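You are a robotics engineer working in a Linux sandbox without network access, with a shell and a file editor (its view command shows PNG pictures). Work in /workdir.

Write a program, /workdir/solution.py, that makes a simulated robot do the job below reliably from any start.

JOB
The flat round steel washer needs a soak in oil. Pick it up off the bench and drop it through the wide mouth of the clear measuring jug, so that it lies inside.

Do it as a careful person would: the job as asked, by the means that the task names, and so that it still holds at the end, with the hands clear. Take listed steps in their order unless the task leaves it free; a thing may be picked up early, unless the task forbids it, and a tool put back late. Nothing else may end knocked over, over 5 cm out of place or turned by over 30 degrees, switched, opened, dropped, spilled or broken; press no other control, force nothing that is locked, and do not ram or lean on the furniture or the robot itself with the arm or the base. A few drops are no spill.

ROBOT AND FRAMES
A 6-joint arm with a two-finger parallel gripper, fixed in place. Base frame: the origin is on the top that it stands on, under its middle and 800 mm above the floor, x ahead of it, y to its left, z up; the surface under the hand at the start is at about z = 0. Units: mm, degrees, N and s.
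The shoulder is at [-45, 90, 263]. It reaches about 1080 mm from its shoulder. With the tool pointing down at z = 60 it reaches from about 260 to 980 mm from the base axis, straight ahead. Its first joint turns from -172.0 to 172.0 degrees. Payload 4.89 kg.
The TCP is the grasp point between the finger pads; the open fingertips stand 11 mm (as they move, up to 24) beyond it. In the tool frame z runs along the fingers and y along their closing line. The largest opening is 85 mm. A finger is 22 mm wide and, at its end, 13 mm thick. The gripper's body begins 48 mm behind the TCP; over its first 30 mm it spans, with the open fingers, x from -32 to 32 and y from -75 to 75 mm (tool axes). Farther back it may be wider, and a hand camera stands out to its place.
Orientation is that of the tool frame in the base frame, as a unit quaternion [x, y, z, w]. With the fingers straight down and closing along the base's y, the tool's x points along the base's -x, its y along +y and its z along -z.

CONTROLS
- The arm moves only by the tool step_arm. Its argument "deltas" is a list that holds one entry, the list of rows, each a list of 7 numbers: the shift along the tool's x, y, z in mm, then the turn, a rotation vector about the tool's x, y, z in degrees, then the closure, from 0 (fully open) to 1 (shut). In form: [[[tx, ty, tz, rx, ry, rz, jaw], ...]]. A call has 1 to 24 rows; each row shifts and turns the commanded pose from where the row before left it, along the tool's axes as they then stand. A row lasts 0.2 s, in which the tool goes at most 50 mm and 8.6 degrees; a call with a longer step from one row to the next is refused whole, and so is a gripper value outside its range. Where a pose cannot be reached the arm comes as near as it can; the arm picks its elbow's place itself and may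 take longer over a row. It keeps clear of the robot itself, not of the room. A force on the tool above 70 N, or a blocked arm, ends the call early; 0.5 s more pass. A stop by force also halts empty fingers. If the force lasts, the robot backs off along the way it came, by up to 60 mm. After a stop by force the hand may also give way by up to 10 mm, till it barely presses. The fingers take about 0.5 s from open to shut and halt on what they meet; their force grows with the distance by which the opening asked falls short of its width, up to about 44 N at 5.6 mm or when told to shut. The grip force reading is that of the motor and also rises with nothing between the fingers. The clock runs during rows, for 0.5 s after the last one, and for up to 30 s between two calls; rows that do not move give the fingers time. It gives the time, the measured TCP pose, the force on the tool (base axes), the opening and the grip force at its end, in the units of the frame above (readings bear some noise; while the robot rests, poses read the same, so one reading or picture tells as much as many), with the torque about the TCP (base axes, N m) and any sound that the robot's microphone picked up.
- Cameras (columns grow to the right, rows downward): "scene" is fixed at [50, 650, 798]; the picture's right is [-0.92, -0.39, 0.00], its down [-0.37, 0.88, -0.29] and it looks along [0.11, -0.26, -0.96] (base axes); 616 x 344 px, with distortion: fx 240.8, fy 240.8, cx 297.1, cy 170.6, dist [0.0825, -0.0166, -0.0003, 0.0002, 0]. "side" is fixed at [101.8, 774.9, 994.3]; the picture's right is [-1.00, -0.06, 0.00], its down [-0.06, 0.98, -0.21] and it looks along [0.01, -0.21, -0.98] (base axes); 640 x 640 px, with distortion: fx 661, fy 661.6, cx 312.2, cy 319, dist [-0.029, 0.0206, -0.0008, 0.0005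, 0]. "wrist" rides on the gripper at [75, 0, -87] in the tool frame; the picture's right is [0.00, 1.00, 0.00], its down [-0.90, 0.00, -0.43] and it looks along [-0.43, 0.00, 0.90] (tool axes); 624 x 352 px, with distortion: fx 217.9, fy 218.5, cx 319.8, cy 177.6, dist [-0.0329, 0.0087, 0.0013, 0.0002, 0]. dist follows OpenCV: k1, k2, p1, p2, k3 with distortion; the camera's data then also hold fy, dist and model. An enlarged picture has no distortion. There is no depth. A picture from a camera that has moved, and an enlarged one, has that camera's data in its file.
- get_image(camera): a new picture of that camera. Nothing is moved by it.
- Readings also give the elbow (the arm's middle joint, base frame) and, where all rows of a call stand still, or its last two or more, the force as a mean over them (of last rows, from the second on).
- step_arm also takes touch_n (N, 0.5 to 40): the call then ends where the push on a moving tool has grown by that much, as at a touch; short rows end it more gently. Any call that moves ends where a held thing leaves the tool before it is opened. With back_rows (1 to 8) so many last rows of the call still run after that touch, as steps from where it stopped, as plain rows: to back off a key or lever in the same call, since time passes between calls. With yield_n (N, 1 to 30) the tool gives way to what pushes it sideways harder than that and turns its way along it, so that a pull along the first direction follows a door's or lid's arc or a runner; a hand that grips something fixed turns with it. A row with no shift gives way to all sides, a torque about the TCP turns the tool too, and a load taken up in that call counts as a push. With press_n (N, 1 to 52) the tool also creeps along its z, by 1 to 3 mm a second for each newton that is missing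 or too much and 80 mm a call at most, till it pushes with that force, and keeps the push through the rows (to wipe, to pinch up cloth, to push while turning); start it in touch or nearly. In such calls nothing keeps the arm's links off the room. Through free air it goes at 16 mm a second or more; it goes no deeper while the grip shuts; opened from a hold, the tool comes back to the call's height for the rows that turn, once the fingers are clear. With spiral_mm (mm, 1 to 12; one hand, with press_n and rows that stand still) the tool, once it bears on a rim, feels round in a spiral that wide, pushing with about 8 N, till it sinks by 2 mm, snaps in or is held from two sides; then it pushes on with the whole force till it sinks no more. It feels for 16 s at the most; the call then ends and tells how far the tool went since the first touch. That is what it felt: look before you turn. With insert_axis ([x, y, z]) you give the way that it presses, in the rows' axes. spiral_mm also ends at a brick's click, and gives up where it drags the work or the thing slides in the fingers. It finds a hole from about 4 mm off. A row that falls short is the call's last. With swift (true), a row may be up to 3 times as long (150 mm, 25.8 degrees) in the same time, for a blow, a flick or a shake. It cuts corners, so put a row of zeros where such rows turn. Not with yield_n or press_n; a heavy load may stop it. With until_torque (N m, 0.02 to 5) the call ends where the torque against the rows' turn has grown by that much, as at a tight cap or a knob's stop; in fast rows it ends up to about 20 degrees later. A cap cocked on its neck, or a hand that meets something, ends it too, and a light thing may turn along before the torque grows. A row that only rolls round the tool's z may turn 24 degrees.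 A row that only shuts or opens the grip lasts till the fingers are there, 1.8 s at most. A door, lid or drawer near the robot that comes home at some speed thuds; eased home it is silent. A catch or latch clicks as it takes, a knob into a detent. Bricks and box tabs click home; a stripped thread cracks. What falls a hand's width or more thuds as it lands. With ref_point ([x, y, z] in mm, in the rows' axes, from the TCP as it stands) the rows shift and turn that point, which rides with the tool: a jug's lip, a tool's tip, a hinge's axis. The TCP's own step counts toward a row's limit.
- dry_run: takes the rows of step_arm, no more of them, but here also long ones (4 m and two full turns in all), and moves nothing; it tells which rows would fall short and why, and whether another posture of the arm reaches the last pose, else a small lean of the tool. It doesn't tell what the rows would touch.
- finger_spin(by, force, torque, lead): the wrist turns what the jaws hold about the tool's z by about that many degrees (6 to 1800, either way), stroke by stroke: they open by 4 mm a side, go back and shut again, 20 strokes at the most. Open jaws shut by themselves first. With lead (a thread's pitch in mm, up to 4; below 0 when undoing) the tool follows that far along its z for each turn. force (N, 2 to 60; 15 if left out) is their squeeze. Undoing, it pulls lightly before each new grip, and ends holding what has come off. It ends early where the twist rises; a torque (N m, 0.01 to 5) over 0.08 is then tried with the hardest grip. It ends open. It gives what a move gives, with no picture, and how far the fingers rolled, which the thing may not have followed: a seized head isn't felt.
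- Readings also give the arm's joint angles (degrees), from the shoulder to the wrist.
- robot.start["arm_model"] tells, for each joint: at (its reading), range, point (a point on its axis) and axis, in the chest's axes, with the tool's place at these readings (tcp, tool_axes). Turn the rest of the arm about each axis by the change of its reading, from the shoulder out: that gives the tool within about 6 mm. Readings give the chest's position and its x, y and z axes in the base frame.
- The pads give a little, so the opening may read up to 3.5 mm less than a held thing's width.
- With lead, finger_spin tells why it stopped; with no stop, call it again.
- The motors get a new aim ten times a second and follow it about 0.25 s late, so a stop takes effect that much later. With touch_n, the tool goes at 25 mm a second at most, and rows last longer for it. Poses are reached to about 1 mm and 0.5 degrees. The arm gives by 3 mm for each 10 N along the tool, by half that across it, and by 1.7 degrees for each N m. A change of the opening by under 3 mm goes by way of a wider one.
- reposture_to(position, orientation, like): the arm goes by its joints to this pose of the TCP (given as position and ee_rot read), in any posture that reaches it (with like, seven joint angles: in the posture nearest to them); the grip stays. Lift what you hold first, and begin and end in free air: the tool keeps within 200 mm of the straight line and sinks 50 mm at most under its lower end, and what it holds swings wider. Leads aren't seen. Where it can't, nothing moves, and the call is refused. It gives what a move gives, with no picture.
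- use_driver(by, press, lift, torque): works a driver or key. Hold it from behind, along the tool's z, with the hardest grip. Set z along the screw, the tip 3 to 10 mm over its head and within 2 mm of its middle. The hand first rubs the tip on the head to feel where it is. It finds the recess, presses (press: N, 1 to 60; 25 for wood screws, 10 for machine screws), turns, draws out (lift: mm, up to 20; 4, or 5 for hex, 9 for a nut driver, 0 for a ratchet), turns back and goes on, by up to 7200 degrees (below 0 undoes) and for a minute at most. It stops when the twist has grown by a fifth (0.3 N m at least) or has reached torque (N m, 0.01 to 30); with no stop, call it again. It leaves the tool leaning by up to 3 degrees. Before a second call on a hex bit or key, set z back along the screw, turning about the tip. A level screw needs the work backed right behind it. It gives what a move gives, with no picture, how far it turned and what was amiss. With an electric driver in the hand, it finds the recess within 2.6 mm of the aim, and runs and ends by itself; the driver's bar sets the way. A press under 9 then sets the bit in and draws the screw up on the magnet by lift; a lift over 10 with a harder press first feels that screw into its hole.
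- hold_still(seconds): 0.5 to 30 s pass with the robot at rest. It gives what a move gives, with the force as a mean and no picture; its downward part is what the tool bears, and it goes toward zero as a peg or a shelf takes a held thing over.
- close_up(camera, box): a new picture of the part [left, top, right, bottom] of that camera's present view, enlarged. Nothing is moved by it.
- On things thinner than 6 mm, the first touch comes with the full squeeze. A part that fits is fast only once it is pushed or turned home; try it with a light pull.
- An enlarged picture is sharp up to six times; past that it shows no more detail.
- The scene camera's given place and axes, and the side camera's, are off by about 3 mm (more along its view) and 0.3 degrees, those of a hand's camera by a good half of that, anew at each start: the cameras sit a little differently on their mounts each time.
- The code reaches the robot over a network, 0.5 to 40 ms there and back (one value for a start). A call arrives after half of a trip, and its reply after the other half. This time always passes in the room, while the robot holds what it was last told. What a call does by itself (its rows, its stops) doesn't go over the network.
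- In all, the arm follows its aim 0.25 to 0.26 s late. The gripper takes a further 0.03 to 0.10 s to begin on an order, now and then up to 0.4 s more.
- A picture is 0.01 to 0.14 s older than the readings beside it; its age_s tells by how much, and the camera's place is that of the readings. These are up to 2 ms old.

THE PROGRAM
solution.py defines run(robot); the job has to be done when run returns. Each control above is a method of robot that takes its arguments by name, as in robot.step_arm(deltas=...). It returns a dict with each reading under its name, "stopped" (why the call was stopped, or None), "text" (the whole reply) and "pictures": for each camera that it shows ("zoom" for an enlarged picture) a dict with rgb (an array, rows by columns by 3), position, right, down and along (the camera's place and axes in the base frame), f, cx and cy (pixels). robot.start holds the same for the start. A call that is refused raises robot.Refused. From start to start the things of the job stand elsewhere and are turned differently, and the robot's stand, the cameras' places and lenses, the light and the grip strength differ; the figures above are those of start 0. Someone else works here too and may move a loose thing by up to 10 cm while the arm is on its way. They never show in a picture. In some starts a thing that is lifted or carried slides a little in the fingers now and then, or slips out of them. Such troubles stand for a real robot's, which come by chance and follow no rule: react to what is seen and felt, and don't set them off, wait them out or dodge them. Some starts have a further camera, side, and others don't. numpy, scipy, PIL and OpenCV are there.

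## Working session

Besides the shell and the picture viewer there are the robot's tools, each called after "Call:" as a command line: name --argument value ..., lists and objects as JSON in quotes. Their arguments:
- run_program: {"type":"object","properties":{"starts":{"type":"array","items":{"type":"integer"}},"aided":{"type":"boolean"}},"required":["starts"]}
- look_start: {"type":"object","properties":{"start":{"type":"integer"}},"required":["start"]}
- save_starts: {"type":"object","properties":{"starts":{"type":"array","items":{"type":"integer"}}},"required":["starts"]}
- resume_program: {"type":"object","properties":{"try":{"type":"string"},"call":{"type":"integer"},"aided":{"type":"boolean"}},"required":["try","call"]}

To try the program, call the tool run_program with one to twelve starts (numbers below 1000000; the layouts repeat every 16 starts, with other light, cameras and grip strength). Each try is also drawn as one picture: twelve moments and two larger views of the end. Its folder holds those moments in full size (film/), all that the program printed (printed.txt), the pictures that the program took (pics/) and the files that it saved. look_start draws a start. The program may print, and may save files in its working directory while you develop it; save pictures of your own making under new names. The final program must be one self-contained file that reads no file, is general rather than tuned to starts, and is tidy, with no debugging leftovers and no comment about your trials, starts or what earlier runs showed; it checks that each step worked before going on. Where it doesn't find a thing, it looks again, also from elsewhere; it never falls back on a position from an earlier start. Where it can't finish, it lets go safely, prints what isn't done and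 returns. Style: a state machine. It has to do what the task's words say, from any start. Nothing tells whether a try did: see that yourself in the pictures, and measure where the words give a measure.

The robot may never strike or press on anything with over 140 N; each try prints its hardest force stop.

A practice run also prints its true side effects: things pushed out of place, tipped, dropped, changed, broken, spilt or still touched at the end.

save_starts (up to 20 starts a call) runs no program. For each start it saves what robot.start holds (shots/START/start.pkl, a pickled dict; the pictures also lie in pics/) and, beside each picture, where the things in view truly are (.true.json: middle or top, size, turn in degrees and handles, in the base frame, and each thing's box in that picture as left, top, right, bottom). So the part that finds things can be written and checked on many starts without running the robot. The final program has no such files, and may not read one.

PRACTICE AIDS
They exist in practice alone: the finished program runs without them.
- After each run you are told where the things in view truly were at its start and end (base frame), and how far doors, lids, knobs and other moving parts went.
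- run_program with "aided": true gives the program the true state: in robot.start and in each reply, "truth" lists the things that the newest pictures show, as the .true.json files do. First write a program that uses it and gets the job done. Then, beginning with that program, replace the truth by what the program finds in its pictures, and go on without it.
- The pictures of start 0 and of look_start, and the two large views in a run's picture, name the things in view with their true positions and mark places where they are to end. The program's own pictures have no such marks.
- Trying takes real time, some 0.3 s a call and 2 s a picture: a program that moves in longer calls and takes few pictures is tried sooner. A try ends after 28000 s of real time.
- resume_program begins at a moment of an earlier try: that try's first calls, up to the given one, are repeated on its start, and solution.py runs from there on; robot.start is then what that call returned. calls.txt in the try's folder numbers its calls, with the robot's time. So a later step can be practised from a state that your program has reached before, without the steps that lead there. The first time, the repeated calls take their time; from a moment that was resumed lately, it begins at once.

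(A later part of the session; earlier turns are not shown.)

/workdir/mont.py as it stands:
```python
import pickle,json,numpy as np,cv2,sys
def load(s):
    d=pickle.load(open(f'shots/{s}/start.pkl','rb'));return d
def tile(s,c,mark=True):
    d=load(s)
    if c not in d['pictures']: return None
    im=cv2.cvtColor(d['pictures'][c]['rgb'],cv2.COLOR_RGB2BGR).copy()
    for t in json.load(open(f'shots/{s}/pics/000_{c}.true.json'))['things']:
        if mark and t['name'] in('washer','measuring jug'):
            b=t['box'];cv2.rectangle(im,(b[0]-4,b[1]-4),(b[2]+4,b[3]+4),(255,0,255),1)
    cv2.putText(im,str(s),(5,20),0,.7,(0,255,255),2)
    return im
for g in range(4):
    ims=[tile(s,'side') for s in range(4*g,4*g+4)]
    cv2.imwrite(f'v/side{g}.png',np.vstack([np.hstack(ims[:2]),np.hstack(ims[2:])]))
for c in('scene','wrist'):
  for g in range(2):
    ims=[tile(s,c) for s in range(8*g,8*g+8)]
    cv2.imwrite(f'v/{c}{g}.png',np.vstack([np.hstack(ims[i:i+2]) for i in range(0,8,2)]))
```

View /workdir/v/wrist0.png

```text
The path /workdir/v/wrist0.png does not exist. Please provide a valid path.
```

```bash
cd /workdir; sed -i "s/if mark and t\['name'\] in('washer','measuring jug'):/if mark and 'box' in t and t['name'] in('washer','measuring jug'):/" mont.py; python3 mont.py
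```

```text
(no output)
```

View /workdir/v/scene0.png

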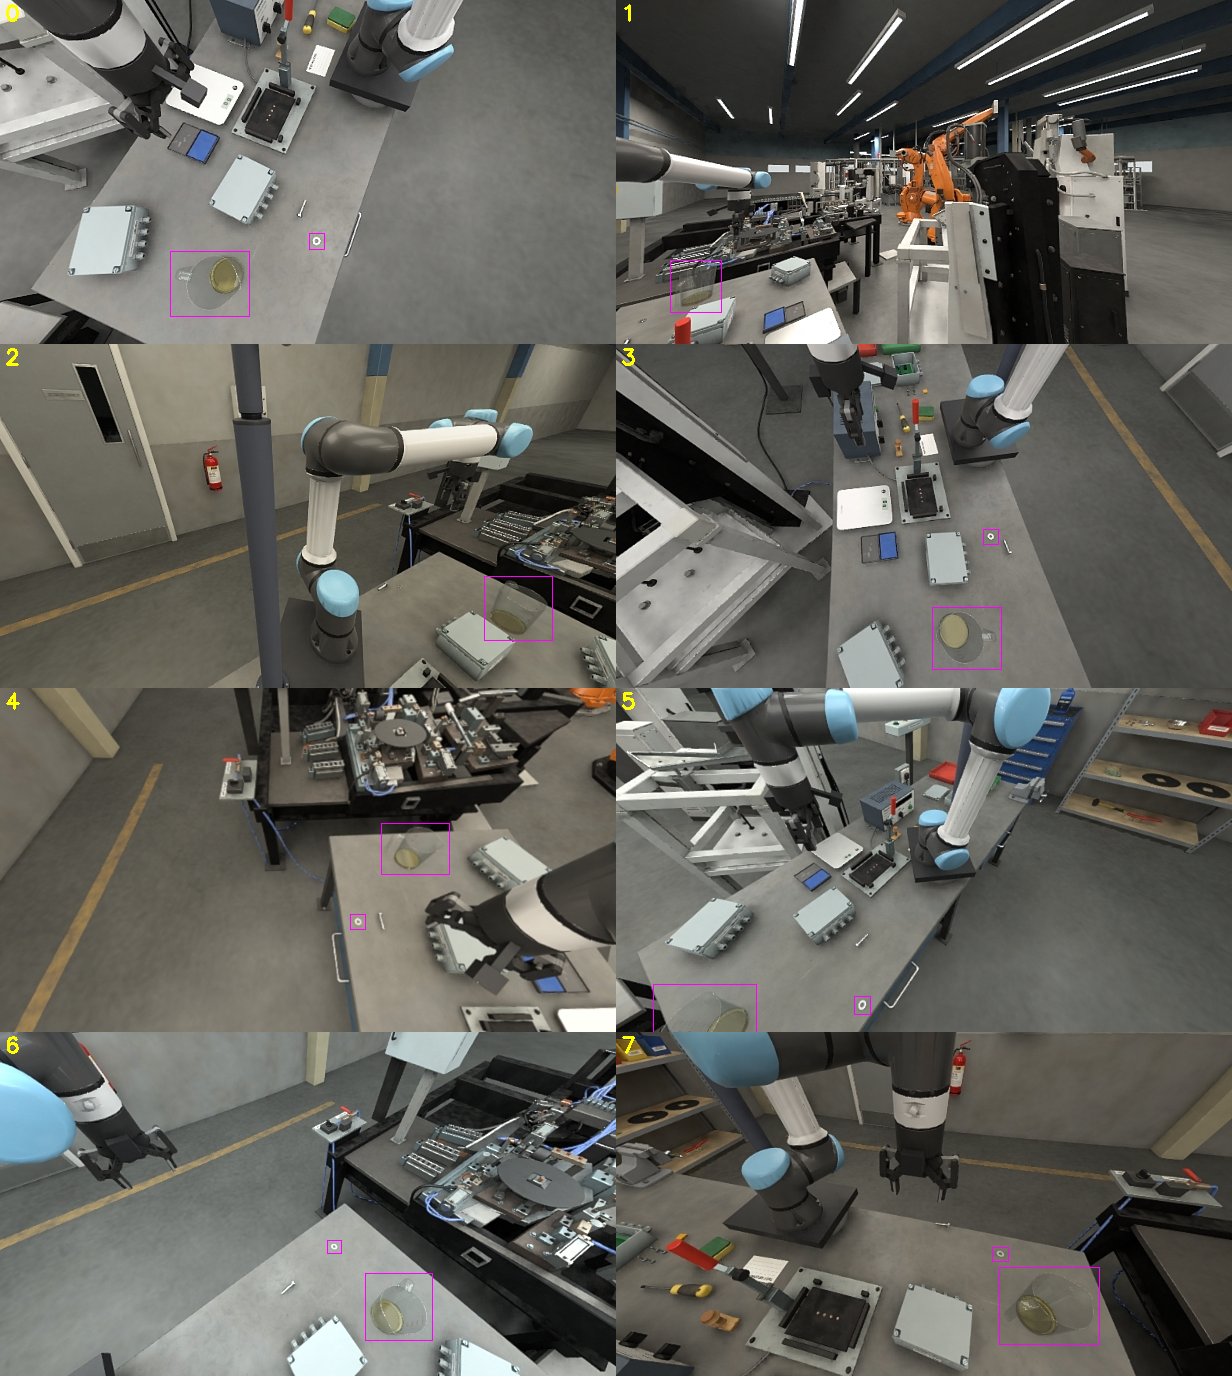

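View /workdir/v/scene1.png

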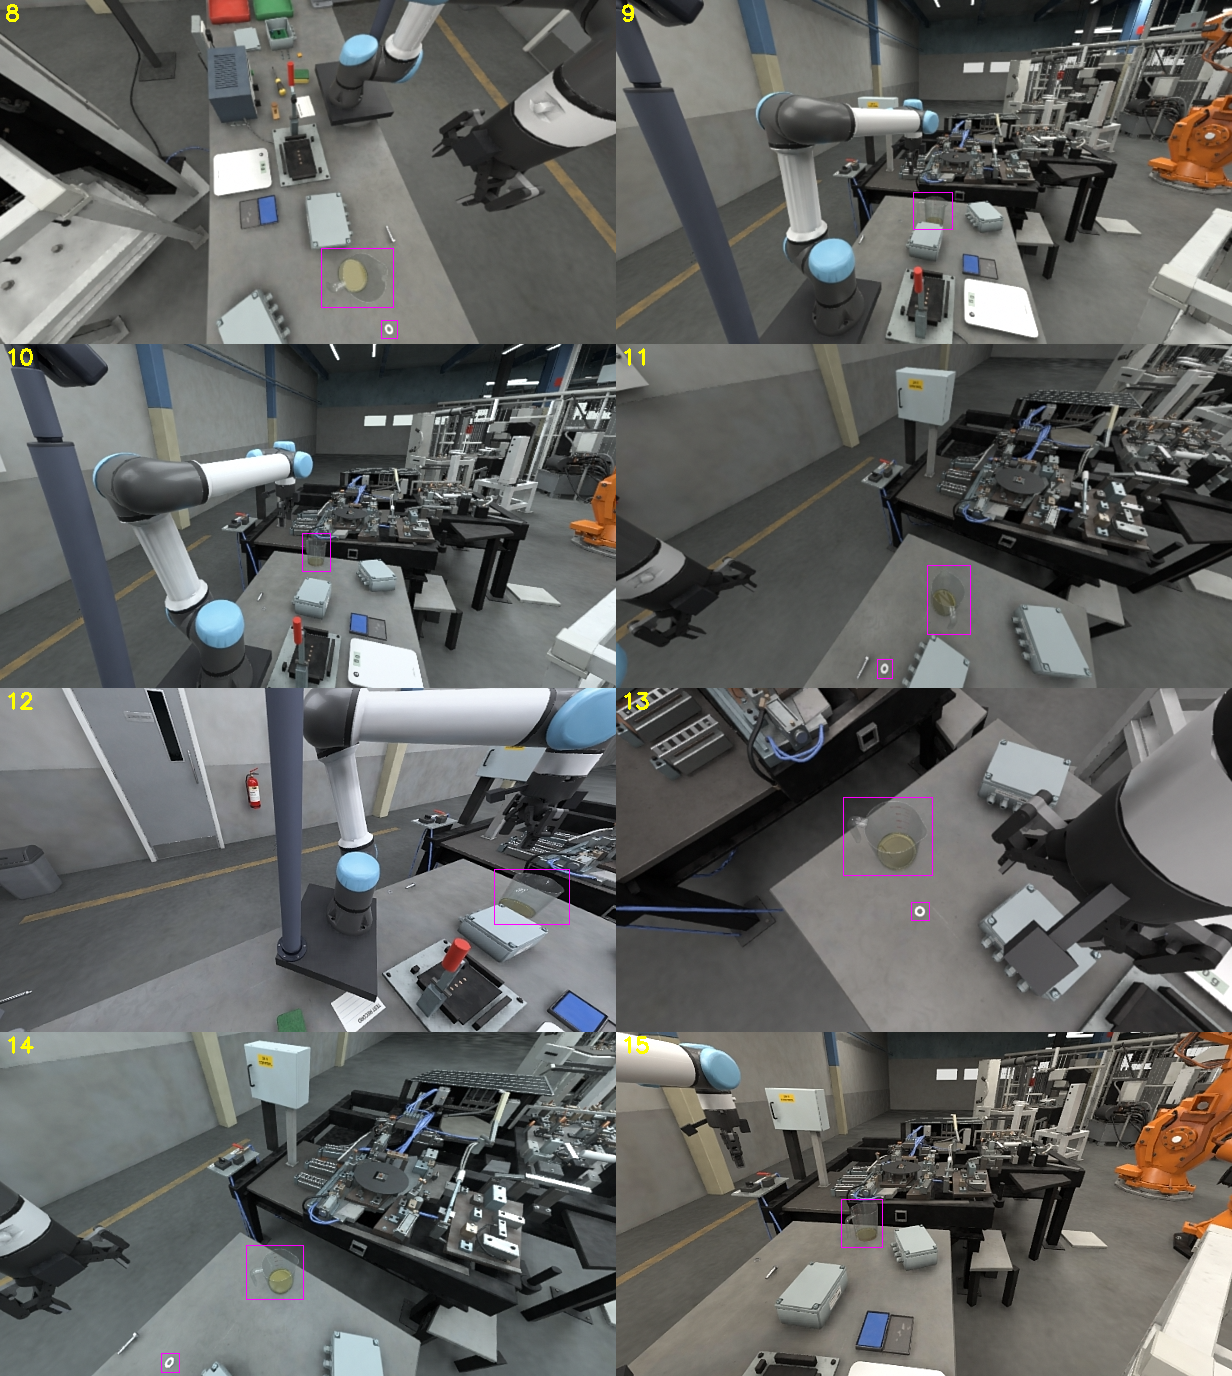

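View /workdir/v/wrist0.png

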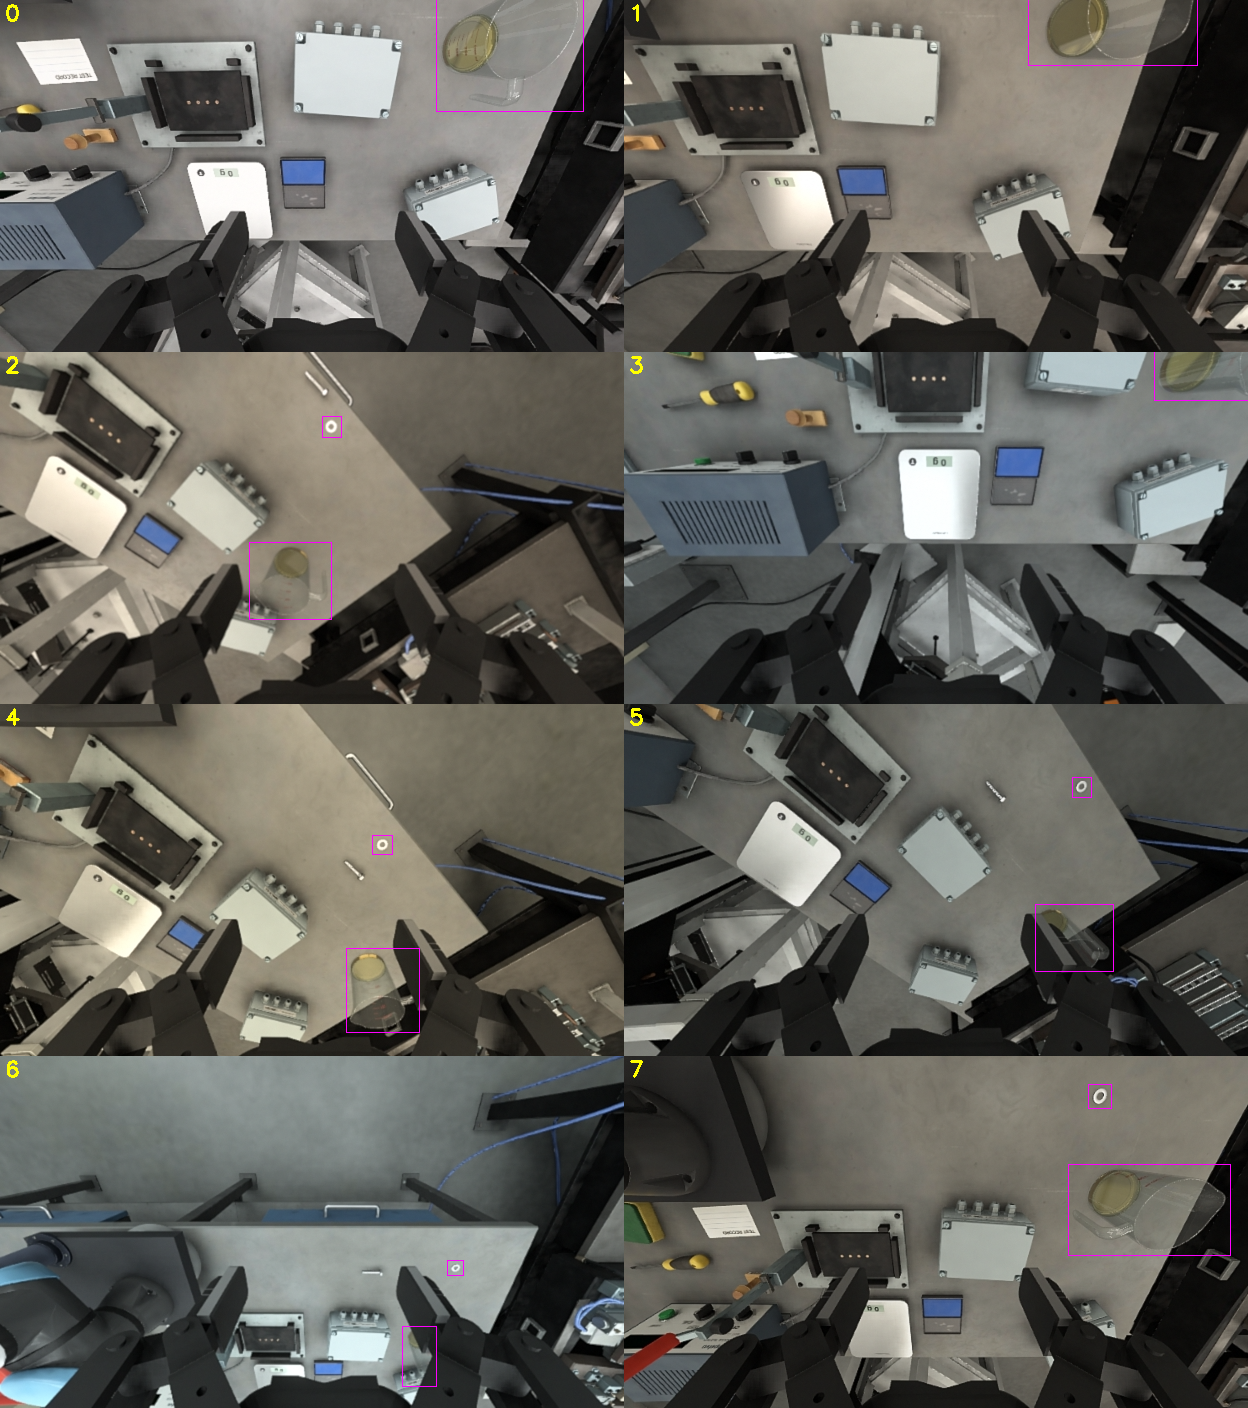

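```bash
cd /workdir; cat > solution.py <<'E'
import numpy as np, pickle
from scipy.spatial.transform import Rotation as Rot

def down(yaw):
    c,s=np.cos(np.radians(yaw)),np.sin(np.radians(yaw))
    return Rot.from_matrix(np.array([[-c,-s,0],[-s,c,0],[0,0,-1.]]))

class A:
    def __init__(s,robot):
        s.r=robot; s.last=robot.start; s.jaw=0; s.n=0
    def show(s,tag):
        l=s.last
        print(tag,{k:l.get(k) for k in('time_s','position','contact_force','grip_width','grip_force','stopped','joint angles')},list(l.get('pictures',{})))
    def go(s,p,R=None,jaw=None,step=40,**kw):
        if jaw is not None: s.jaw=jaw
        p0=np.array(s.last['position']);R0=Rot.from_quat(s.last['ee_rot'])
        R=R0 if R is None else R
        rv=(R0.inv()*R).as_rotvec()
        n=int(max(1,np.ceil(np.linalg.norm(p-p0)/step),np.ceil(np.degrees(np.linalg.norm(rv))/8)))
        rows=[]
        for i in range(n):
            Ri=R0*Rot.from_rotvec(rv*i/n)
            rows.append([*map(float,Ri.inv().apply((p-p0)/n)),*map(float,np.degrees(rv/n)),s.jaw])
        for i in range(0,n,24):
            s.last=s.r.step_arm(deltas=[rows[i:i+24]],**kw)
        s.show(f'go {np.round(p,1)}')
    def grip(s,jaw,n=1):
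        s.jaw=jaw
        s.last=s.r.step_arm(deltas=[[[0,0,0,0,0,0,jaw]]*n]); s.show(f'grip {jaw}')
    def pic(s,tag,cam='wrist',box=None):
        r=s.r.get_image(camera=cam) if box is None else s.r.close_up(camera=cam,box=box)
        pickle.dump(r,open(f'{tag}.pkl','wb'))
        return r

def run(robot):
    a=A(robot)
    T={t['name']:t for t in robot.start['truth']}
    w=np.array(T['washer']['centre']); j=T['measuring jug']
    yaw=np.radians(j['yaw']); J=np.array(j['centre'][:2])-14*np.array([np.cos(yaw),np.sin(yaw)])
    az=np.degrees(np.arctan2(w[1],w[0]))
    R=down(az)
    a.go(np.array([w[0],w[1],350]),R); print(a.last['text'])
    r=a.pic('w350'); print(r['text']); print(list(r))
    r=a.pic('w350z',box=[220,60,420,200]); print(r['text'],{k:(v if k!='rgb' else v.shape) for k,v in r['pictures']['zoom'].items()})
    a.go(np.array([w[0],w[1],150]),R); a.pic('w150')
    q=w+[0,90,0]
    for jaw in (0.3,0.53,0.62,0.72,1.0):
        a.go(np.array([q[0],q[1],32]),R,jaw=jaw); a.grip(jaw)
        a.go(np.array([q[0],q[1],12]),R,step=2,touch_n=4); print(a.last['text'])
        a.last=robot.hold_still(seconds=0.5); a.show('hold')
        a.go(np.array([q[0],q[1],50]),R)
    a.go(np.array([w[0],w[1],60]),R,jaw=.55); a.pic('w60')
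    a.go(np.array([w[0],w[1],30]),R); a.pic('w30')
    a.go(np.array([w[0],w[1],15]),R,step=1.5,touch_n=3)
    p=np.array(a.last['position'])
    a.go(p+[0,0,1.5],R)
    a.grip(1); print(a.last['text']); a.pic('grip')
    a.go(np.array([w[0],w[1],60]),R); a.pic('lift'); a.pic('liftz',box=[260,170,380,260])
    a.go(np.array([w[0],w[1],240]),R); a.pic('lift2')
    R=down(np.degrees(np.arctan2(J[1],J[0])))
    a.go(np.array([J[0],J[1],240]),R); a.pic('j240')
    a.go(np.array([J[0],J[1],190]),R); a.pic('j190')
    a.go(np.array([J[0],J[1],140]),R); a.pic('j140'); a.pic('j140s','scene')
    a.grip(.58); print(a.last['text']); a.pic('drop')
    a.go(np.array([J[0],J[1],240]),R); a.pic('after')
    a.pic('afterz',box=[240,60,400,220])
E
```

```text
(no output)
```

Call:
run_program --starts '[0]' --aided true

```text
start 0: the program ran to its end; ended at 46 s after 55 calls; force stops 0; side effects: none; picture: runs/002_start0/film.png
truly, at the start (base frame, mm): washer middle [-4.0, 626.0, 1.0], turned 160.0 degrees; measuring jug middle [220.0, 818.0, 73.0], turned 12.0 degrees; lid thumb screw middle [315.0, 485.0, 69.0], turned -94.0 degrees; module lid middle [265.0, 570.0, 70.0], turned -94.0 degrees; lid thumb screw middle [327.0, 647.0, 69.0], turned -94.0 degrees; lid thumb screw middle [204.0, 493.0, 69.0], turned -94.0 degrees; lid thumb screw middle [215.0, 655.0, 69.0], turned -94.0 degrees; electronic module middle [253.0, 571.0, 30.0], turned -94.0 degrees; ink pad middle [510.0, 485.0, 8.0], turned -90.0 degrees; lid thumb screw middle [532.0, 748.0, 69.0], turned -66.0 degrees; red nest clamp middle [310.0, 121.0, 222.0], turned to 95.0 degrees (shut -2.0, open 95.0)
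truly, at the end (base frame, mm): washer middle [-15.0, 626.0, 1.0], turned 169.0 degrees; measuring jug middle [220.0, 818.0, 73.0], turned 12.0 degrees; lid thumb screw middle [215.0, 655.0, 69.0], turned -94.0 degrees; lid thumb screw middle [327.0, 647.0, 69.0], turned -94.0 degrees; module lid middle [265.0, 570.0, 70.0], turned -94.0 degrees; lid thumb screw middle [466.0, 896.0, 69.0], turned -66.0 degrees; electronic module middle [253.0, 571.0, 30.0], turned -94.0 degrees; lid thumb screw middle [204.0, 493.0, 69.0], turned -94.0 degrees; bolt middle [75.0, 550.0, 9.0], turned -90.0 degrees; lid thumb screw middle [532.0, 748.0, 69.0], turned -66.0 degrees; lid thumb screw middle [315.0, 485.0, 69.0], turned -94.0 degrees; module lid middle [550.0, 845.0, 70.0], turned -66.0 degrees; electronic module middle [539.0, 840.0, 30.0], turned -66.0 degrees; lid thumb screw middle [568.0, 942.0, 69.0], turned -66.0 degrees
truly, parts that move: red nest clamp turns from -2 (shut) to 95 (open) degrees: 95 at the start, 95 to 95 on the way, 95 at the end; left bench drawer slides from 0 (shut) to 360 (open) mm: 0 at the start, 0 to 0 on the way, 0 at the end
]
contact_force: [0.2, -0.4, 4.4]
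mean force: [0.24, -0.75, 4.23]
moment: [-0.07, 0.03, 0.0]
grip_width: 0.0
grip_force: 34.0
joint angles: [83.7, 41.3, 0.0, 101.9, 143.2, 90.1, -6.2]
elbow: [83.7, 280.8, 583.7]
joints allow a turn about the tool's z of: [180.0, -160.0]
chest position: [-0.0, -0.1, 263.1]
chest axes: [[1.0, 0.0, 0.0], [0.0, 1.0, 0.0001], [0.0, -0.0001, 1.0]]
go [ -4. 626.  60.] {'time_s': 38.5, 'position': [-4.6, 625.7, 43.0], 'contact_force': [-0.6, 0.1, 0.8], 'grip_width': 0.0, 'grip_force': 35.3, 'stopped': 'stopped in row 1: the held thing left the tool; the commanded pose is now the measured one', 'joint angles': [83.5, 39.4, 0.0, 101.9, 141.1, 89.7, -6.9]} []
go [ -4. 626. 240.] {'time_s': 40.0, 'position': [-2.7, 623.9, 239.8], 'contact_force': [0.2, 0.9, -0.5], 'grip_width': 0.0, 'grip_force': 35.7, 'stopped': None, 'joint angles': [83.5, 22.2, 0.0, 94.4, 116.9, 90.1, -6.9]} []
go [206.3 815.1 240. ] {'time_s': 42.2, 'position': [206.3, 816.7, 238.4], 'contact_force': [-0.6, 0.4, 0.6], 'grip_width': 0.0, 'grip_force': 34.9, 'stopped': None, 'joint angles': [70.6, 51.3, 0.0, 45.7, 96.5, 90.2, -4.9]} []
go [206.3 815.1 190. ] {'time_s': 43.1, 'position': [207.1, 815.9, 190.4], 'contact_force': [0.1, -0.4, -0.6], 'grip_width': 0.0, 'grip_force': 35.5, 'stopped': None, 'joint angles': [70.4, 52.3, 0.0, 51.0, 103.5, 89.9, -5.6]} []
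go [206.3 815.1 140. ] {'time_s': 44.0, 'position': [206.2, 815.7, 140.5], 'contact_force': [0.5, 0.4, -0.3], 'grip_width': 0.0, 'grip_force': 35.4, 'stopped': None, 'joint angles': [70.5, 54.6, 0.0, 54.2, 108.9, 89.9, -5.0]} []
grip 0.58 {'time_s': 45.0, 'position': [206.2, 815.6, 140.4], 'contact_force': [0.4, -0.5, -0.4], 'grip_width': 36.0, 'grip_force': 0.0, 'stopped': None, 'joint angles': [70.5, 54.6, 0.0, 54.2, 108.9, 89.9, -5.0]} []
time_s: 45.0
position: [206.2, 815.6, 140.4]
ee_rot: [-0.612, 0.791, 0.001, 0.0]
contact_force: [0.4, -0.5, -0.4]
mean force: [-0.1, 0.12, -0.26]
moment: [0.0, 0.01, -0.04]
grip_width: 36.0
grip_force: 0.0
joint angles: [70.5, 54.6, 0.0, 54.2, 108.9, 89.9, -5.0]
elbow: [169.8, 330.8, 508.0]
joints allow a turn about the tool's z of: [180.0, -170.0]
chest position: [-0.0, -0.1, 263.1]
chest axes: [[1.0, 0.0, 0.0], [0.0, 1.0, 0.0], [0.0, 0.0, 1.0]]
go [206.3 815.1 240. ] {'time_s': 46.1, 'position': [204.2, 812.7, 239.3], 'contact_force': [-1.4, 0.0, -0.1], 'grip_width': 36.0, 'grip_force': 0.2, 'stopped': None, 'joint angles': [70.6, 50.0, 0.0, 48.1, 98.3, 89.9, -5.5]} []
```

```bash
cd /workdir; ls runs/002_start0 runs/002_start0/pics | head -70; grep -v -E '^(chest|elbow|joint|moment|ee_rot|time_s|position|contact_f|grip_)' runs/002_start0/printed.txt | sed "s/, 'joint angles.*//" | cut -c1-330 | head -64
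```

```text
runs/002_start0:
after.pkl
afterz.pkl
calls.txt
drop.pkl
film
film.png
grip.pkl
j140.pkl
j140s.pkl
j190.pkl
j240.pkl
lift.pkl
lift2.pkl
liftz.pkl
pics
printed.txt
solution.py
w150.pkl
w30.pkl
w350.pkl
w350z.pkl
w60.pkl

runs/002_start0/pics:
000_scene.json
000_scene.png
000_side.json
000_side.png
000_wrist.json
000_wrist.png
002_wrist.json
002_wrist.png
003_zoom.json
003_zoom.png
005_wrist.json
005_wrist.png
038_wrist.json
038_wrist.png
040_wrist.json
040_wrist.png
044_wrist.json
044_wrist.png
047_wrist.json
047_wrist.png
048_zoom.json
048_zoom.png
050_wrist.json
050_wrist.png
052_wrist.json
052_wrist.png
054_wrist.json
054_wrist.png
057_wrist.json
057_wrist.png
058_scene.json
058_scene.png
060_wrist.json
060_wrist.png
062_wrist.json
062_wrist.png
063_zoom.json
063_zoom.png
go [ -4. 626. 350.] {'time_s': 3.1, 'position': [-3.7, 625.5, 350.1], 'contact_force': [0.4, -0.3, 0.7], 'grip_width': 85.3, 'grip_force': 0.0, 'stopped': None
taken
['stopped', 'text', 'taken', 'truth', 'pictures']
2.47 times; it has an f, cx and cy of its own {'position': array([ -1.3, 551.7, 436.7]), 'right': array([-1.    , -0.0089,  0.0039]), 'down': array([-0.0063,  0.902 ,  0.4318]), 'along': array([-0.0073,  0.4317, -0.902 ]), 'f': 538.1, 'cx': 311.5, 'cy': 294.7, 'age_s': 0.028, 'rgb': (350, 624, 3)}
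go [ -4. 626. 150.] {'time_s': 4.9, 'position': [-3.6, 627.1, 148.9], 'contact_force': [-0.2, -0.1, 0.2], 'grip_width': 85.3, 'grip_force': 0.1, 'stopped': None
go [ -4. 716.  32.] {'time_s': 6.2, 'position': [-5.0, 716.7, 31.2], 'contact_force': [0.6, -0.7, 0.3], 'grip_width': 60.1, 'grip_force': 0.0, 'stopped': None
grip 0.3 {'time_s': 6.9, 'position': [-4.9, 716.5, 31.3], 'contact_force': [-0.4, -0.1, 0.6], 'grip_width': 60.1, 'grip_force': 0.0, 'stopped': None
go [ -4. 716.  12.] {'time_s': 9.2, 'position': [-3.9, 715.3, 19.2], 'contact_force': [0.3, -0.2, 0.2], 'grip_width': 60.1, 'grip_force': 0.0, 'stopped': "stopped in row 9: the force on the tool changed by as much as was asked; the commanded pose now lies on the row's line, as far along as the tool got"
stopped in row 9: the force on the tool changed by as much as was asked; the commanded pose now lies on the row's line, as far along as the tool got
hold {'time_s': 10.2, 'position': [-3.8, 715.3, 19.2], 'contact_force': [0.4, 1.0, 0.4], 'grip_width': 60.1, 'grip_force': 0.2, 'stopped': None
go [ -4. 716.  50.] {'time_s': 10.9, 'position': [-3.4, 716.1, 48.8], 'contact_force': [-0.3, 0.8, -0.1], 'grip_width': 60.1, 'grip_force': 0.1, 'stopped': None
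go [ -4. 716.  32.] {'time_s': 11.6, 'position': [-4.6, 715.5, 32.9], 'contact_force': [0.8, 0.1, 0.3], 'grip_width': 40.2, 'grip_force': 0.0, 'stopped': None
grip 0.53 {'time_s': 12.3, 'position': [-4.5, 715.6, 33.0], 'contact_force': [0.0, -0.1, 0.0], 'grip_width': 40.2, 'grip_force': 0.1, 'stopped': None
go [ -4. 716.  12.] {'time_s': 14.3, 'position': [-3.7, 715.1, 22.5], 'contact_force': [0.3, -0.2, 1.7], 'grip_width': 40.2, 'grip_force': 0.0, 'stopped': "stopped in row 8: the force on the tool changed by as much as was asked; the commanded pose now lies on the row's line, as far along as the tool got"
stopped in row 8: the force on the tool changed by as much as was asked; the commanded pose now lies on the row's line, as far along as the tool got
hold {'time_s': 15.3, 'position': [-3.6, 715.2, 22.5], 'contact_force': [0.6, -0.1, 0.5], 'grip_width': 40.2, 'grip_force': 0.0, 'stopped': None
go [ -4. 716.  50.] {'time_s': 16.0, 'position': [-3.7, 714.6, 49.3], 'contact_force': [0.6, -0.2, -0.5], 'grip_width': 40.2, 'grip_force': 0.1, 'stopped': None
go [ -4. 716.  32.] {'time_s': 16.8, 'position': [-4.7, 716.8, 31.8], 'contact_force': [-0.3, 0.6, -0.3], 'grip_width': 32.1, 'grip_force': 0.0, 'stopped': None
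grip 0.62 {'time_s': 17.4, 'position': [-4.6, 716.8, 32.0], 'contact_force': [0.1, 0.2, -0.8], 'grip_width': 32.1, 'grip_force': 0.0, 'stopped': None
go [ -4. 716.  12.] {'time_s': 19.4, 'position': [-4.3, 717.1, 23.4], 'contact_force': [-0.8, -0.8, 0.5], 'grip_width': 32.1, 'grip_force': 0.1, 'stopped': "stopped in row 7: the force on the tool changed by as much as was asked; the commanded pose now lies on the row's line, as far along as the tool got"
stopped in row 7: the force on the tool changed by as much as was asked; the commanded pose now lies on the row's line, as far along as the tool got
hold {'time_s': 20.4, 'position': [-4.4, 717.1, 23.5], 'contact_force': [0.7, -0.1, 0.3], 'grip_width': 32.1, 'grip_force': 0.1, 'stopped': None
go [ -4. 716.  50.] {'time_s': 21.1, 'position': [-2.5, 716.6, 50.6], 'contact_force': [-0.4, -0.5, 0.2], 'grip_width': 32.1, 'grip_force': 0.0, 'stopped': None
go [ -4. 716.  32.] {'time_s': 22.3, 'position': [-5.5, 716.2, 31.1], 'contact_force': [0.6, 0.2, 0.7], 'grip_width': 24.1, 'grip_force': 0.0, 'stopped': None
grip 0.72 {'time_s': 23.0, 'position': [-5.5, 716.1, 31.1], 'contact_force': [-0.1, 0.6, 0.0], 'grip_width': 24.1, 'grip_force': 0.0, 'stopped': None
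go [ -4. 716.  12.] {'time_s': 24.9, 'position': [-4.4, 715.0, 24.0], 'contact_force': [-0.3, -0.2, 0.6], 'grip_width': 24.1, 'grip_force': 0.1, 'stopped': "stopped in row 7: the force on the tool changed by as much as was asked; the commanded pose now lies on the row's line, as far along as the tool got"
stopped in row 7: the force on the tool changed by as much as was asked; the commanded pose now lies on the row's line, as far along as the tool got
hold {'time_s': 25.9, 'position': [-4.4, 715.0, 24.0], 'contact_force': [-0.1, -0.5, -0.1], 'grip_width': 24.1, 'grip_force': 0.1, 'stopped': None
go [ -4. 716.  50.] {'time_s': 26.6, 'position': [-3.9, 715.7, 50.5], 'contact_force': [-0.2, 0.1, 0.3], 'grip_width': 24.1, 'grip_force': 0.0, 'stopped': None
go [ -4. 716.  32.] {'time_s': 27.8, 'position': [-4.2, 717.0, 32.4], 'contact_force': [0.2, 0.0, -0.5], 'grip_width': 0.0, 'grip_force': 33.8, 'stopped': None
grip 1.0 {'time_s': 28.5, 'position': [-4.2, 717.0, 32.4], 'contact_force': [-0.5, 0.0, -0.2], 'grip_width': 0.0, 'grip_force': 33.7, 'stopped': None
go [ -4. 716.  12.] {'time_s': 30.2, 'position': [-5.1, 716.6, 24.0], 'contact_force': [0.2, -0.7, 1.5], 'grip_width': 0.0, 'grip_force': 33.8, 'stopped': "stopped in row 6: the force on the tool changed by as much as was asked; the commanded pose now lies on the row's line, as far along as the tool got"
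stopped in row 6: the force on the tool changed by as much as was asked; the commanded pose now lies on the row's line, as far along as the tool got
hold {'time_s': 31.2, 'position': [-5.1, 716.6, 24.1], 'contact_force': [-0.2, -1.2, 0.3], 'grip_width': 0.0, 'grip_force': 33.7, 'stopped': None
go [ -4. 716.  50.] {'time_s': 31.9, 'position': [-3.4, 715.6, 50.0], 'contact_force': [-0.2, -0.5, -0.9], 'grip_width': 0.0, 'grip_force': 34.0, 'stopped': None
go [ -4. 626.  60.] {'time_s': 33.2, 'position': [-3.3, 626.1, 60.5], 'contact_force': [-0.4, 0.0, -0.5], 'grip_width': 37.9, 'grip_force': 0.0, 'stopped': None
go [ -4. 626.  30.] {'time_s': 33.9, 'position': [-3.4, 624.5, 30.5], 'contact_force': [-0.3, 0.1, 0.2], 'grip_width': 37.9, 'grip_force': 0.1, 'stopped': None
go [ -4. 626.  15.] {'time_s': 35.8, 'position': [-4.6, 626.3, 22.7], 'contact_force': [-0.3, 0.0, 0.3], 'grip_width': 37.9, 'grip_force': 0.0, 'stopped': "stopped in row 7: the force on the tool changed by as much as was asked; the commanded pose now lies on the row's line, as far along as the tool got"
go [ -4.6 626.3  24.2] {'time_s': 36.5, 'position': [-5.0, 625.9, 25.0], 'contact_force': [0.6, -0.7, -0.5], 'grip_width': 37.9, 'grip_force': 0.1, 'stopped': None
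grip 1 {'time_s': 37.6, 'position': [-5.2, 626.1, 26.4], 'contact_force': [0.2, -0.4, 4.4], 'grip_width': 0.0, 'grip_force': 34.0, 'stopped': None
mean force: [0.24, -0.75, 4.23]
go [ -4. 626.  60.] {'time_s': 38.5, 'position': [-4.6, 625.7, 43.0], 'contact_force': [-0.6, 0.1, 0.8], 'grip_width': 0.0, 'grip_force': 35.3, 'stopped': 'stopped in row 1: the held thing left the tool; the commanded pose is now the measured one'
go [ -4. 626. 240.] {'time_s': 40.0, 'position': [-2.7, 623.9, 239.8], 'contact_force': [0.2, 0.9, -0.5], 'grip_width': 0.0, 'grip_force': 35.7, 'stopped': None
go [206.3 815.1 240. ] {'time_s': 42.2, 'position': [206.3, 816.7, 238.4], 'contact_force': [-0.6, 0.4, 0.6], 'grip_width': 0.0, 'grip_force': 34.9, 'stopped': None
go [206.3 815.1 190. ] {'time_s': 43.1, 'position': [207.1, 815.9, 190.4], 'contact_force': [0.1, -0.4, -0.6], 'grip_width': 0.0, 'grip_force': 35.5, 'stopped': None
go [206.3 815.1 140. ] {'time_s': 44.0, 'position': [206.2, 815.7, 140.5], 'contact_force': [0.5, 0.4, -0.3], 'grip_width': 0.0, 'grip_force': 35.4, 'stopped': None
grip 0.58 {'time_s': 45.0, 'position': [206.2, 815.6, 140.4], 'contact_force': [0.4, -0.5, -0.4], 'grip_width': 36.0, 'grip_force': 0.0, 'stopped': None
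mean force: [-0.1, 0.12, -0.26]
go [206.3 815.1 240. ] {'time_s': 46.1, 'position': [204.2, 812.7, 239.3], 'contact_force': [-1.4, 0.0, -0.1], 'grip_width': 36.0, 'grip_force': 0.2, 'stopped': None
```

View /workdir/runs/002_start0/film.png

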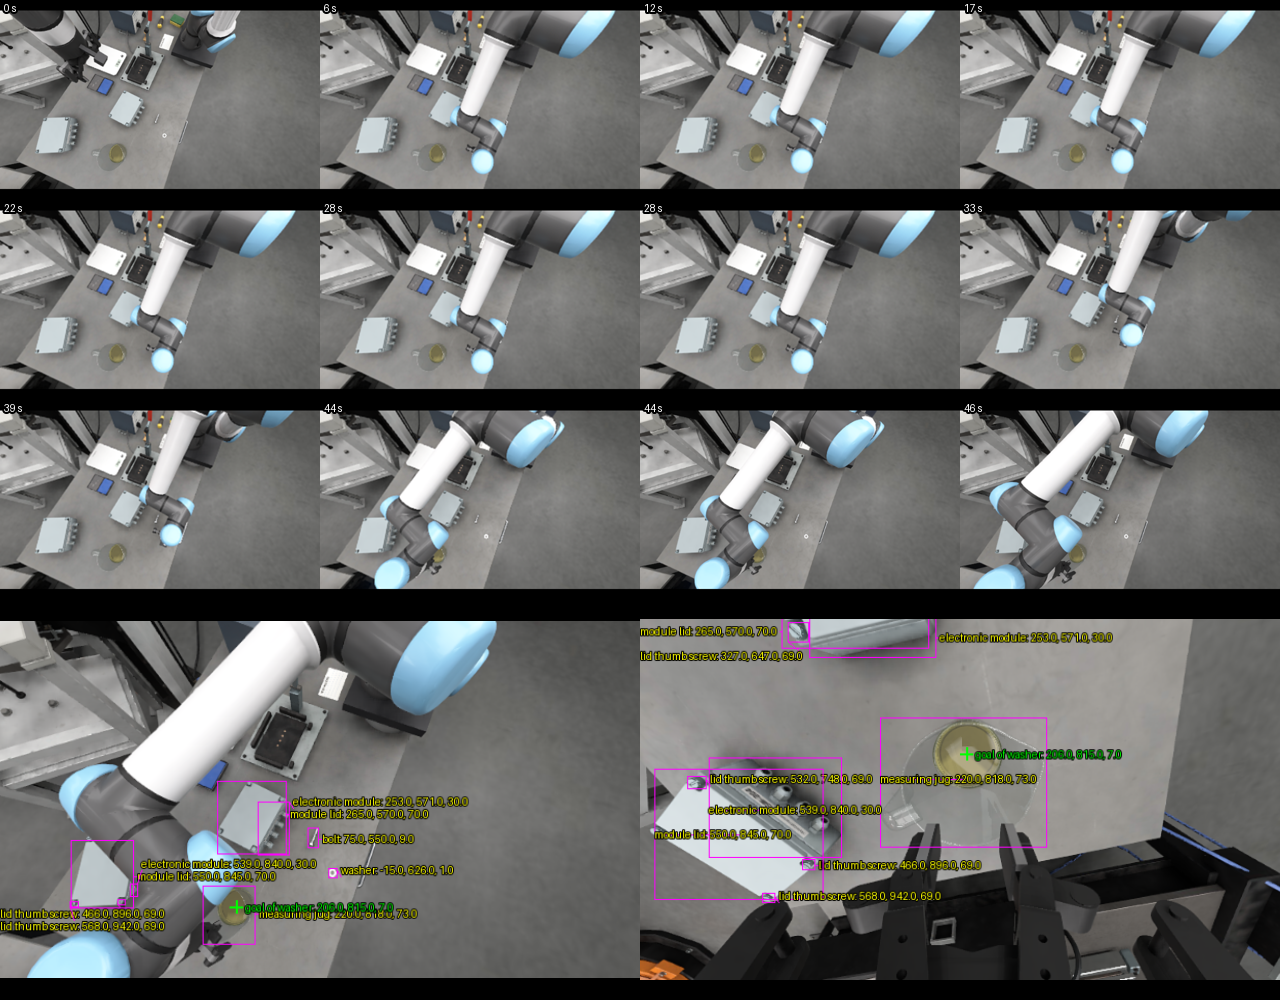

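```bash
cd /workdir; cat > m2.py <<'E'
import sys,cv2,numpy as np
out=sys.argv[1]; cols=int(sys.argv[2]); fs=sys.argv[3:]
ims=[]
for f in fs:
    im=cv2.imread(f); c=np.zeros((352,624,3),np.uint8); k=min(624/im.shape[1],352/im.shape[0])
    if k<1: im=cv2.resize(im,None,fx=k,fy=k,interpolation=cv2.INTER_AREA)
    h,w=min(352,im.shape[0]),min(624,im.shape[1]); c[:h,:w]=im[:h,:w]
    cv2.putText(c,f.split('/')[1][:14]+' '+f.split('/')[-1],(5,15),0,.45,(0,255,255),1); ims.append(c)
while len(ims)%cols: ims.append(np.zeros_like(ims[0]))
cv2.imwrite(out,np.vstack([np.hstack(ims[i:i+cols]) for i in range(0,len(ims),cols)]))
E
P=runs/002_start0/pics; python3 m2.py v/a.png 2 $P/002_wrist.png $P/003_zoom.png $P/005_wrist.png $P/040_wrist.png $P/044_wrist.png $P/052_wrist.png $P/057_wrist.png $P/063_zoom.png
```

```text
(no output)
```

View /workdir/v/a.png

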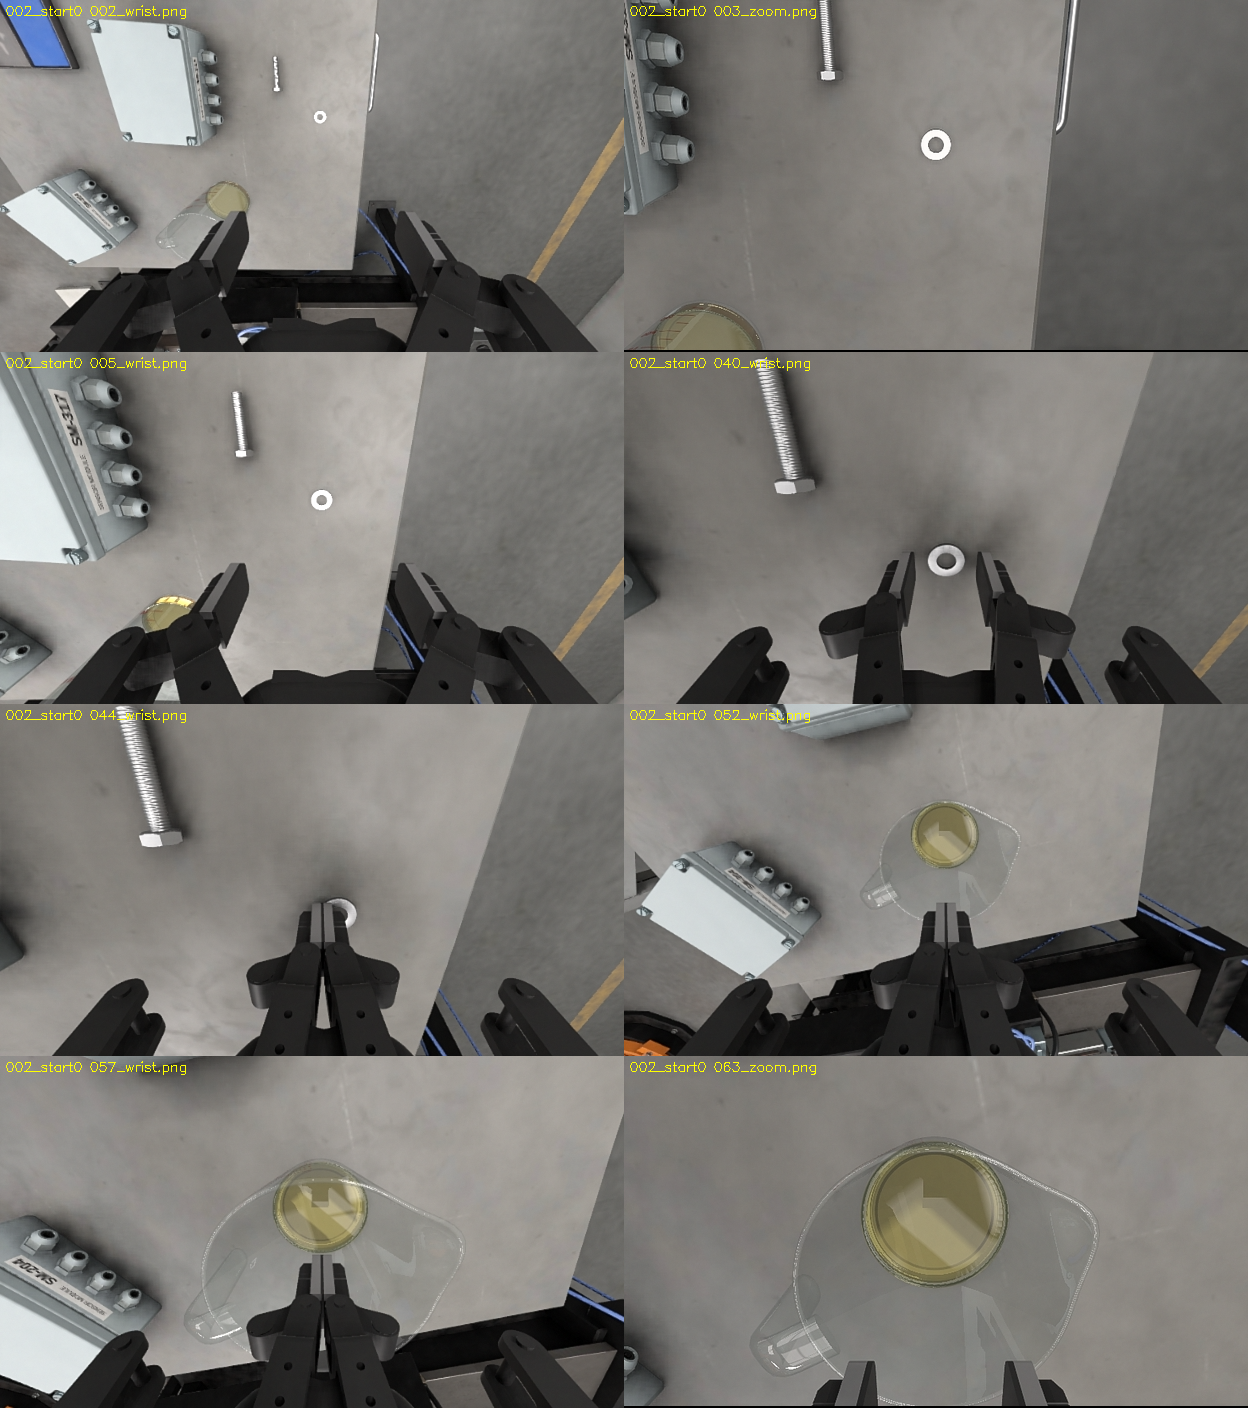

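```bash
cd /workdir; cp solution.py exp1.py; python3 - <<'E'
s=open('exp1.py').read()
s=s[:s.index('def run(robot)')]
s=s.replace("""print(tag,{k:l.get(k) for k in('time_s','position','contact_force','grip_width','grip_force','stopped','joint angles')},list(l.get('pictures',{})))""",
"""print(tag,*[l.get(k) for k in('time_s','position','contact_force','grip_width','grip_force','stopped')],[k for k in l if k not in s.r.start and k not in('mean force','joints allow a turn about the tool\\'s z of')], [x for x in l['text'].split('\\n') if 'sound' in x or 'heard' in x])""")
s=s.replace("""        pickle.dump(r,open(f'{tag}.pkl','wb'))
""","""        s.n+=1; pickle.dump(r,open(f'{s.n:02d}_{tag}.pkl','wb'))
        for t in r['truth']:
            if t['name'] in('washer','measuring jug'):
                if s.T[t['name']]['centre']!=t['centre']: print('  moved',tag,t['name'],s.T[t['name']]['centre'],t['centre'],t['tilt'])
                s.T[t['name']]=t
""")
s+='''
def box(pic,p,half):
    d=np.array(p)-pic['position']; z=d@pic['along']
    u=pic['cx']+pic['f']*(d@pic['right'])/z; v=pic['cy']+pic['f']*(d@pic['down'])/z
    h=half
    u=np.clip(u,h*1.77,624-h*1.77); v=np.clip(v,h,352-h)
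    return [int(u-h*1.77),int(v-h),int(u+h*1.77),int(v+h)]
def run(robot):
    a=A(robot)
    a.T={t['name']:t for t in robot.start['truth']}
    W=lambda:np.array(a.T['washer']['centre'])
    def Jc():
        j=a.T['measuring jug'];yaw=np.radians(j['yaw']); return np.array(j['centre'][:2])-14*np.array([np.cos(yaw),np.sin(yaw)])
    azi=lambda w:np.degrees(np.arctan2(w[1],w[0]))
    p=np.array(robot.start['position']); az=azi(p)
    a.go(np.array([480*np.cos(np.radians(az)),480*np.sin(np.radians(az)),430]),down(az)); a.pic('survey')
    for attempt in range(4):
        w=W(); R=down(azi(w))
        a.go(np.array([w[0],w[1],330]),R,jaw=0); a.pic('w330')
        a.go(np.array([w[0],w[1],200]),R); r=a.pic('w200'); a.pic('w200z',box=box(r['pictures']['wrist'],W(),35))
        w=W(); J=Jc()
        a.go(np.array([w[0],w[1],200]),R,jaw=.6)
        a.go(np.array([w[0],w[1],60+w[2]]),R); a.pic('w60')
        w=W()
        a.go(np.array([w[0],w[1],31+w[2]]),R)
        a.go(np.array([w[0],w[1],15+w[2]]),R,step=1.5,touch_n=3); a.pic('touch')
        a.grip(1)
        a.go(np.array([w[0],w[1],60+w[2]]),R,step=15); a.pic('lift')
        if a.last['grip_width']<15: continue
        a.go(np.array([w[0],w[1],220]),R,step=30)
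        if a.last['grip_width']<15: a.pic('lost'); continue
        J=Jc(); R=down(azi(J))
        a.go(np.array([J[0],J[1],220]),R,step=30); a.pic('j220')
        if a.last['grip_width']<15: continue
        J=Jc()
        a.go(np.array([J[0],J[1],220]),R,step=30)
        a.go(np.array([J[0],J[1],135]),R,step=10,touch_n=4); a.pic('j135')
        if a.last['grip_width']<15: a.go(np.array([J[0],J[1],220]),R); continue
        a.grip(.6,2)
        a.go(np.array([J[0],J[1],220]),R); r=a.pic('after')
        a.pic('afterz',box=box(r['pictures']['wrist'],[*J,5],50))
        break
'''
open('solution.py','w').write(s)
E
```

```text
(no output)
```

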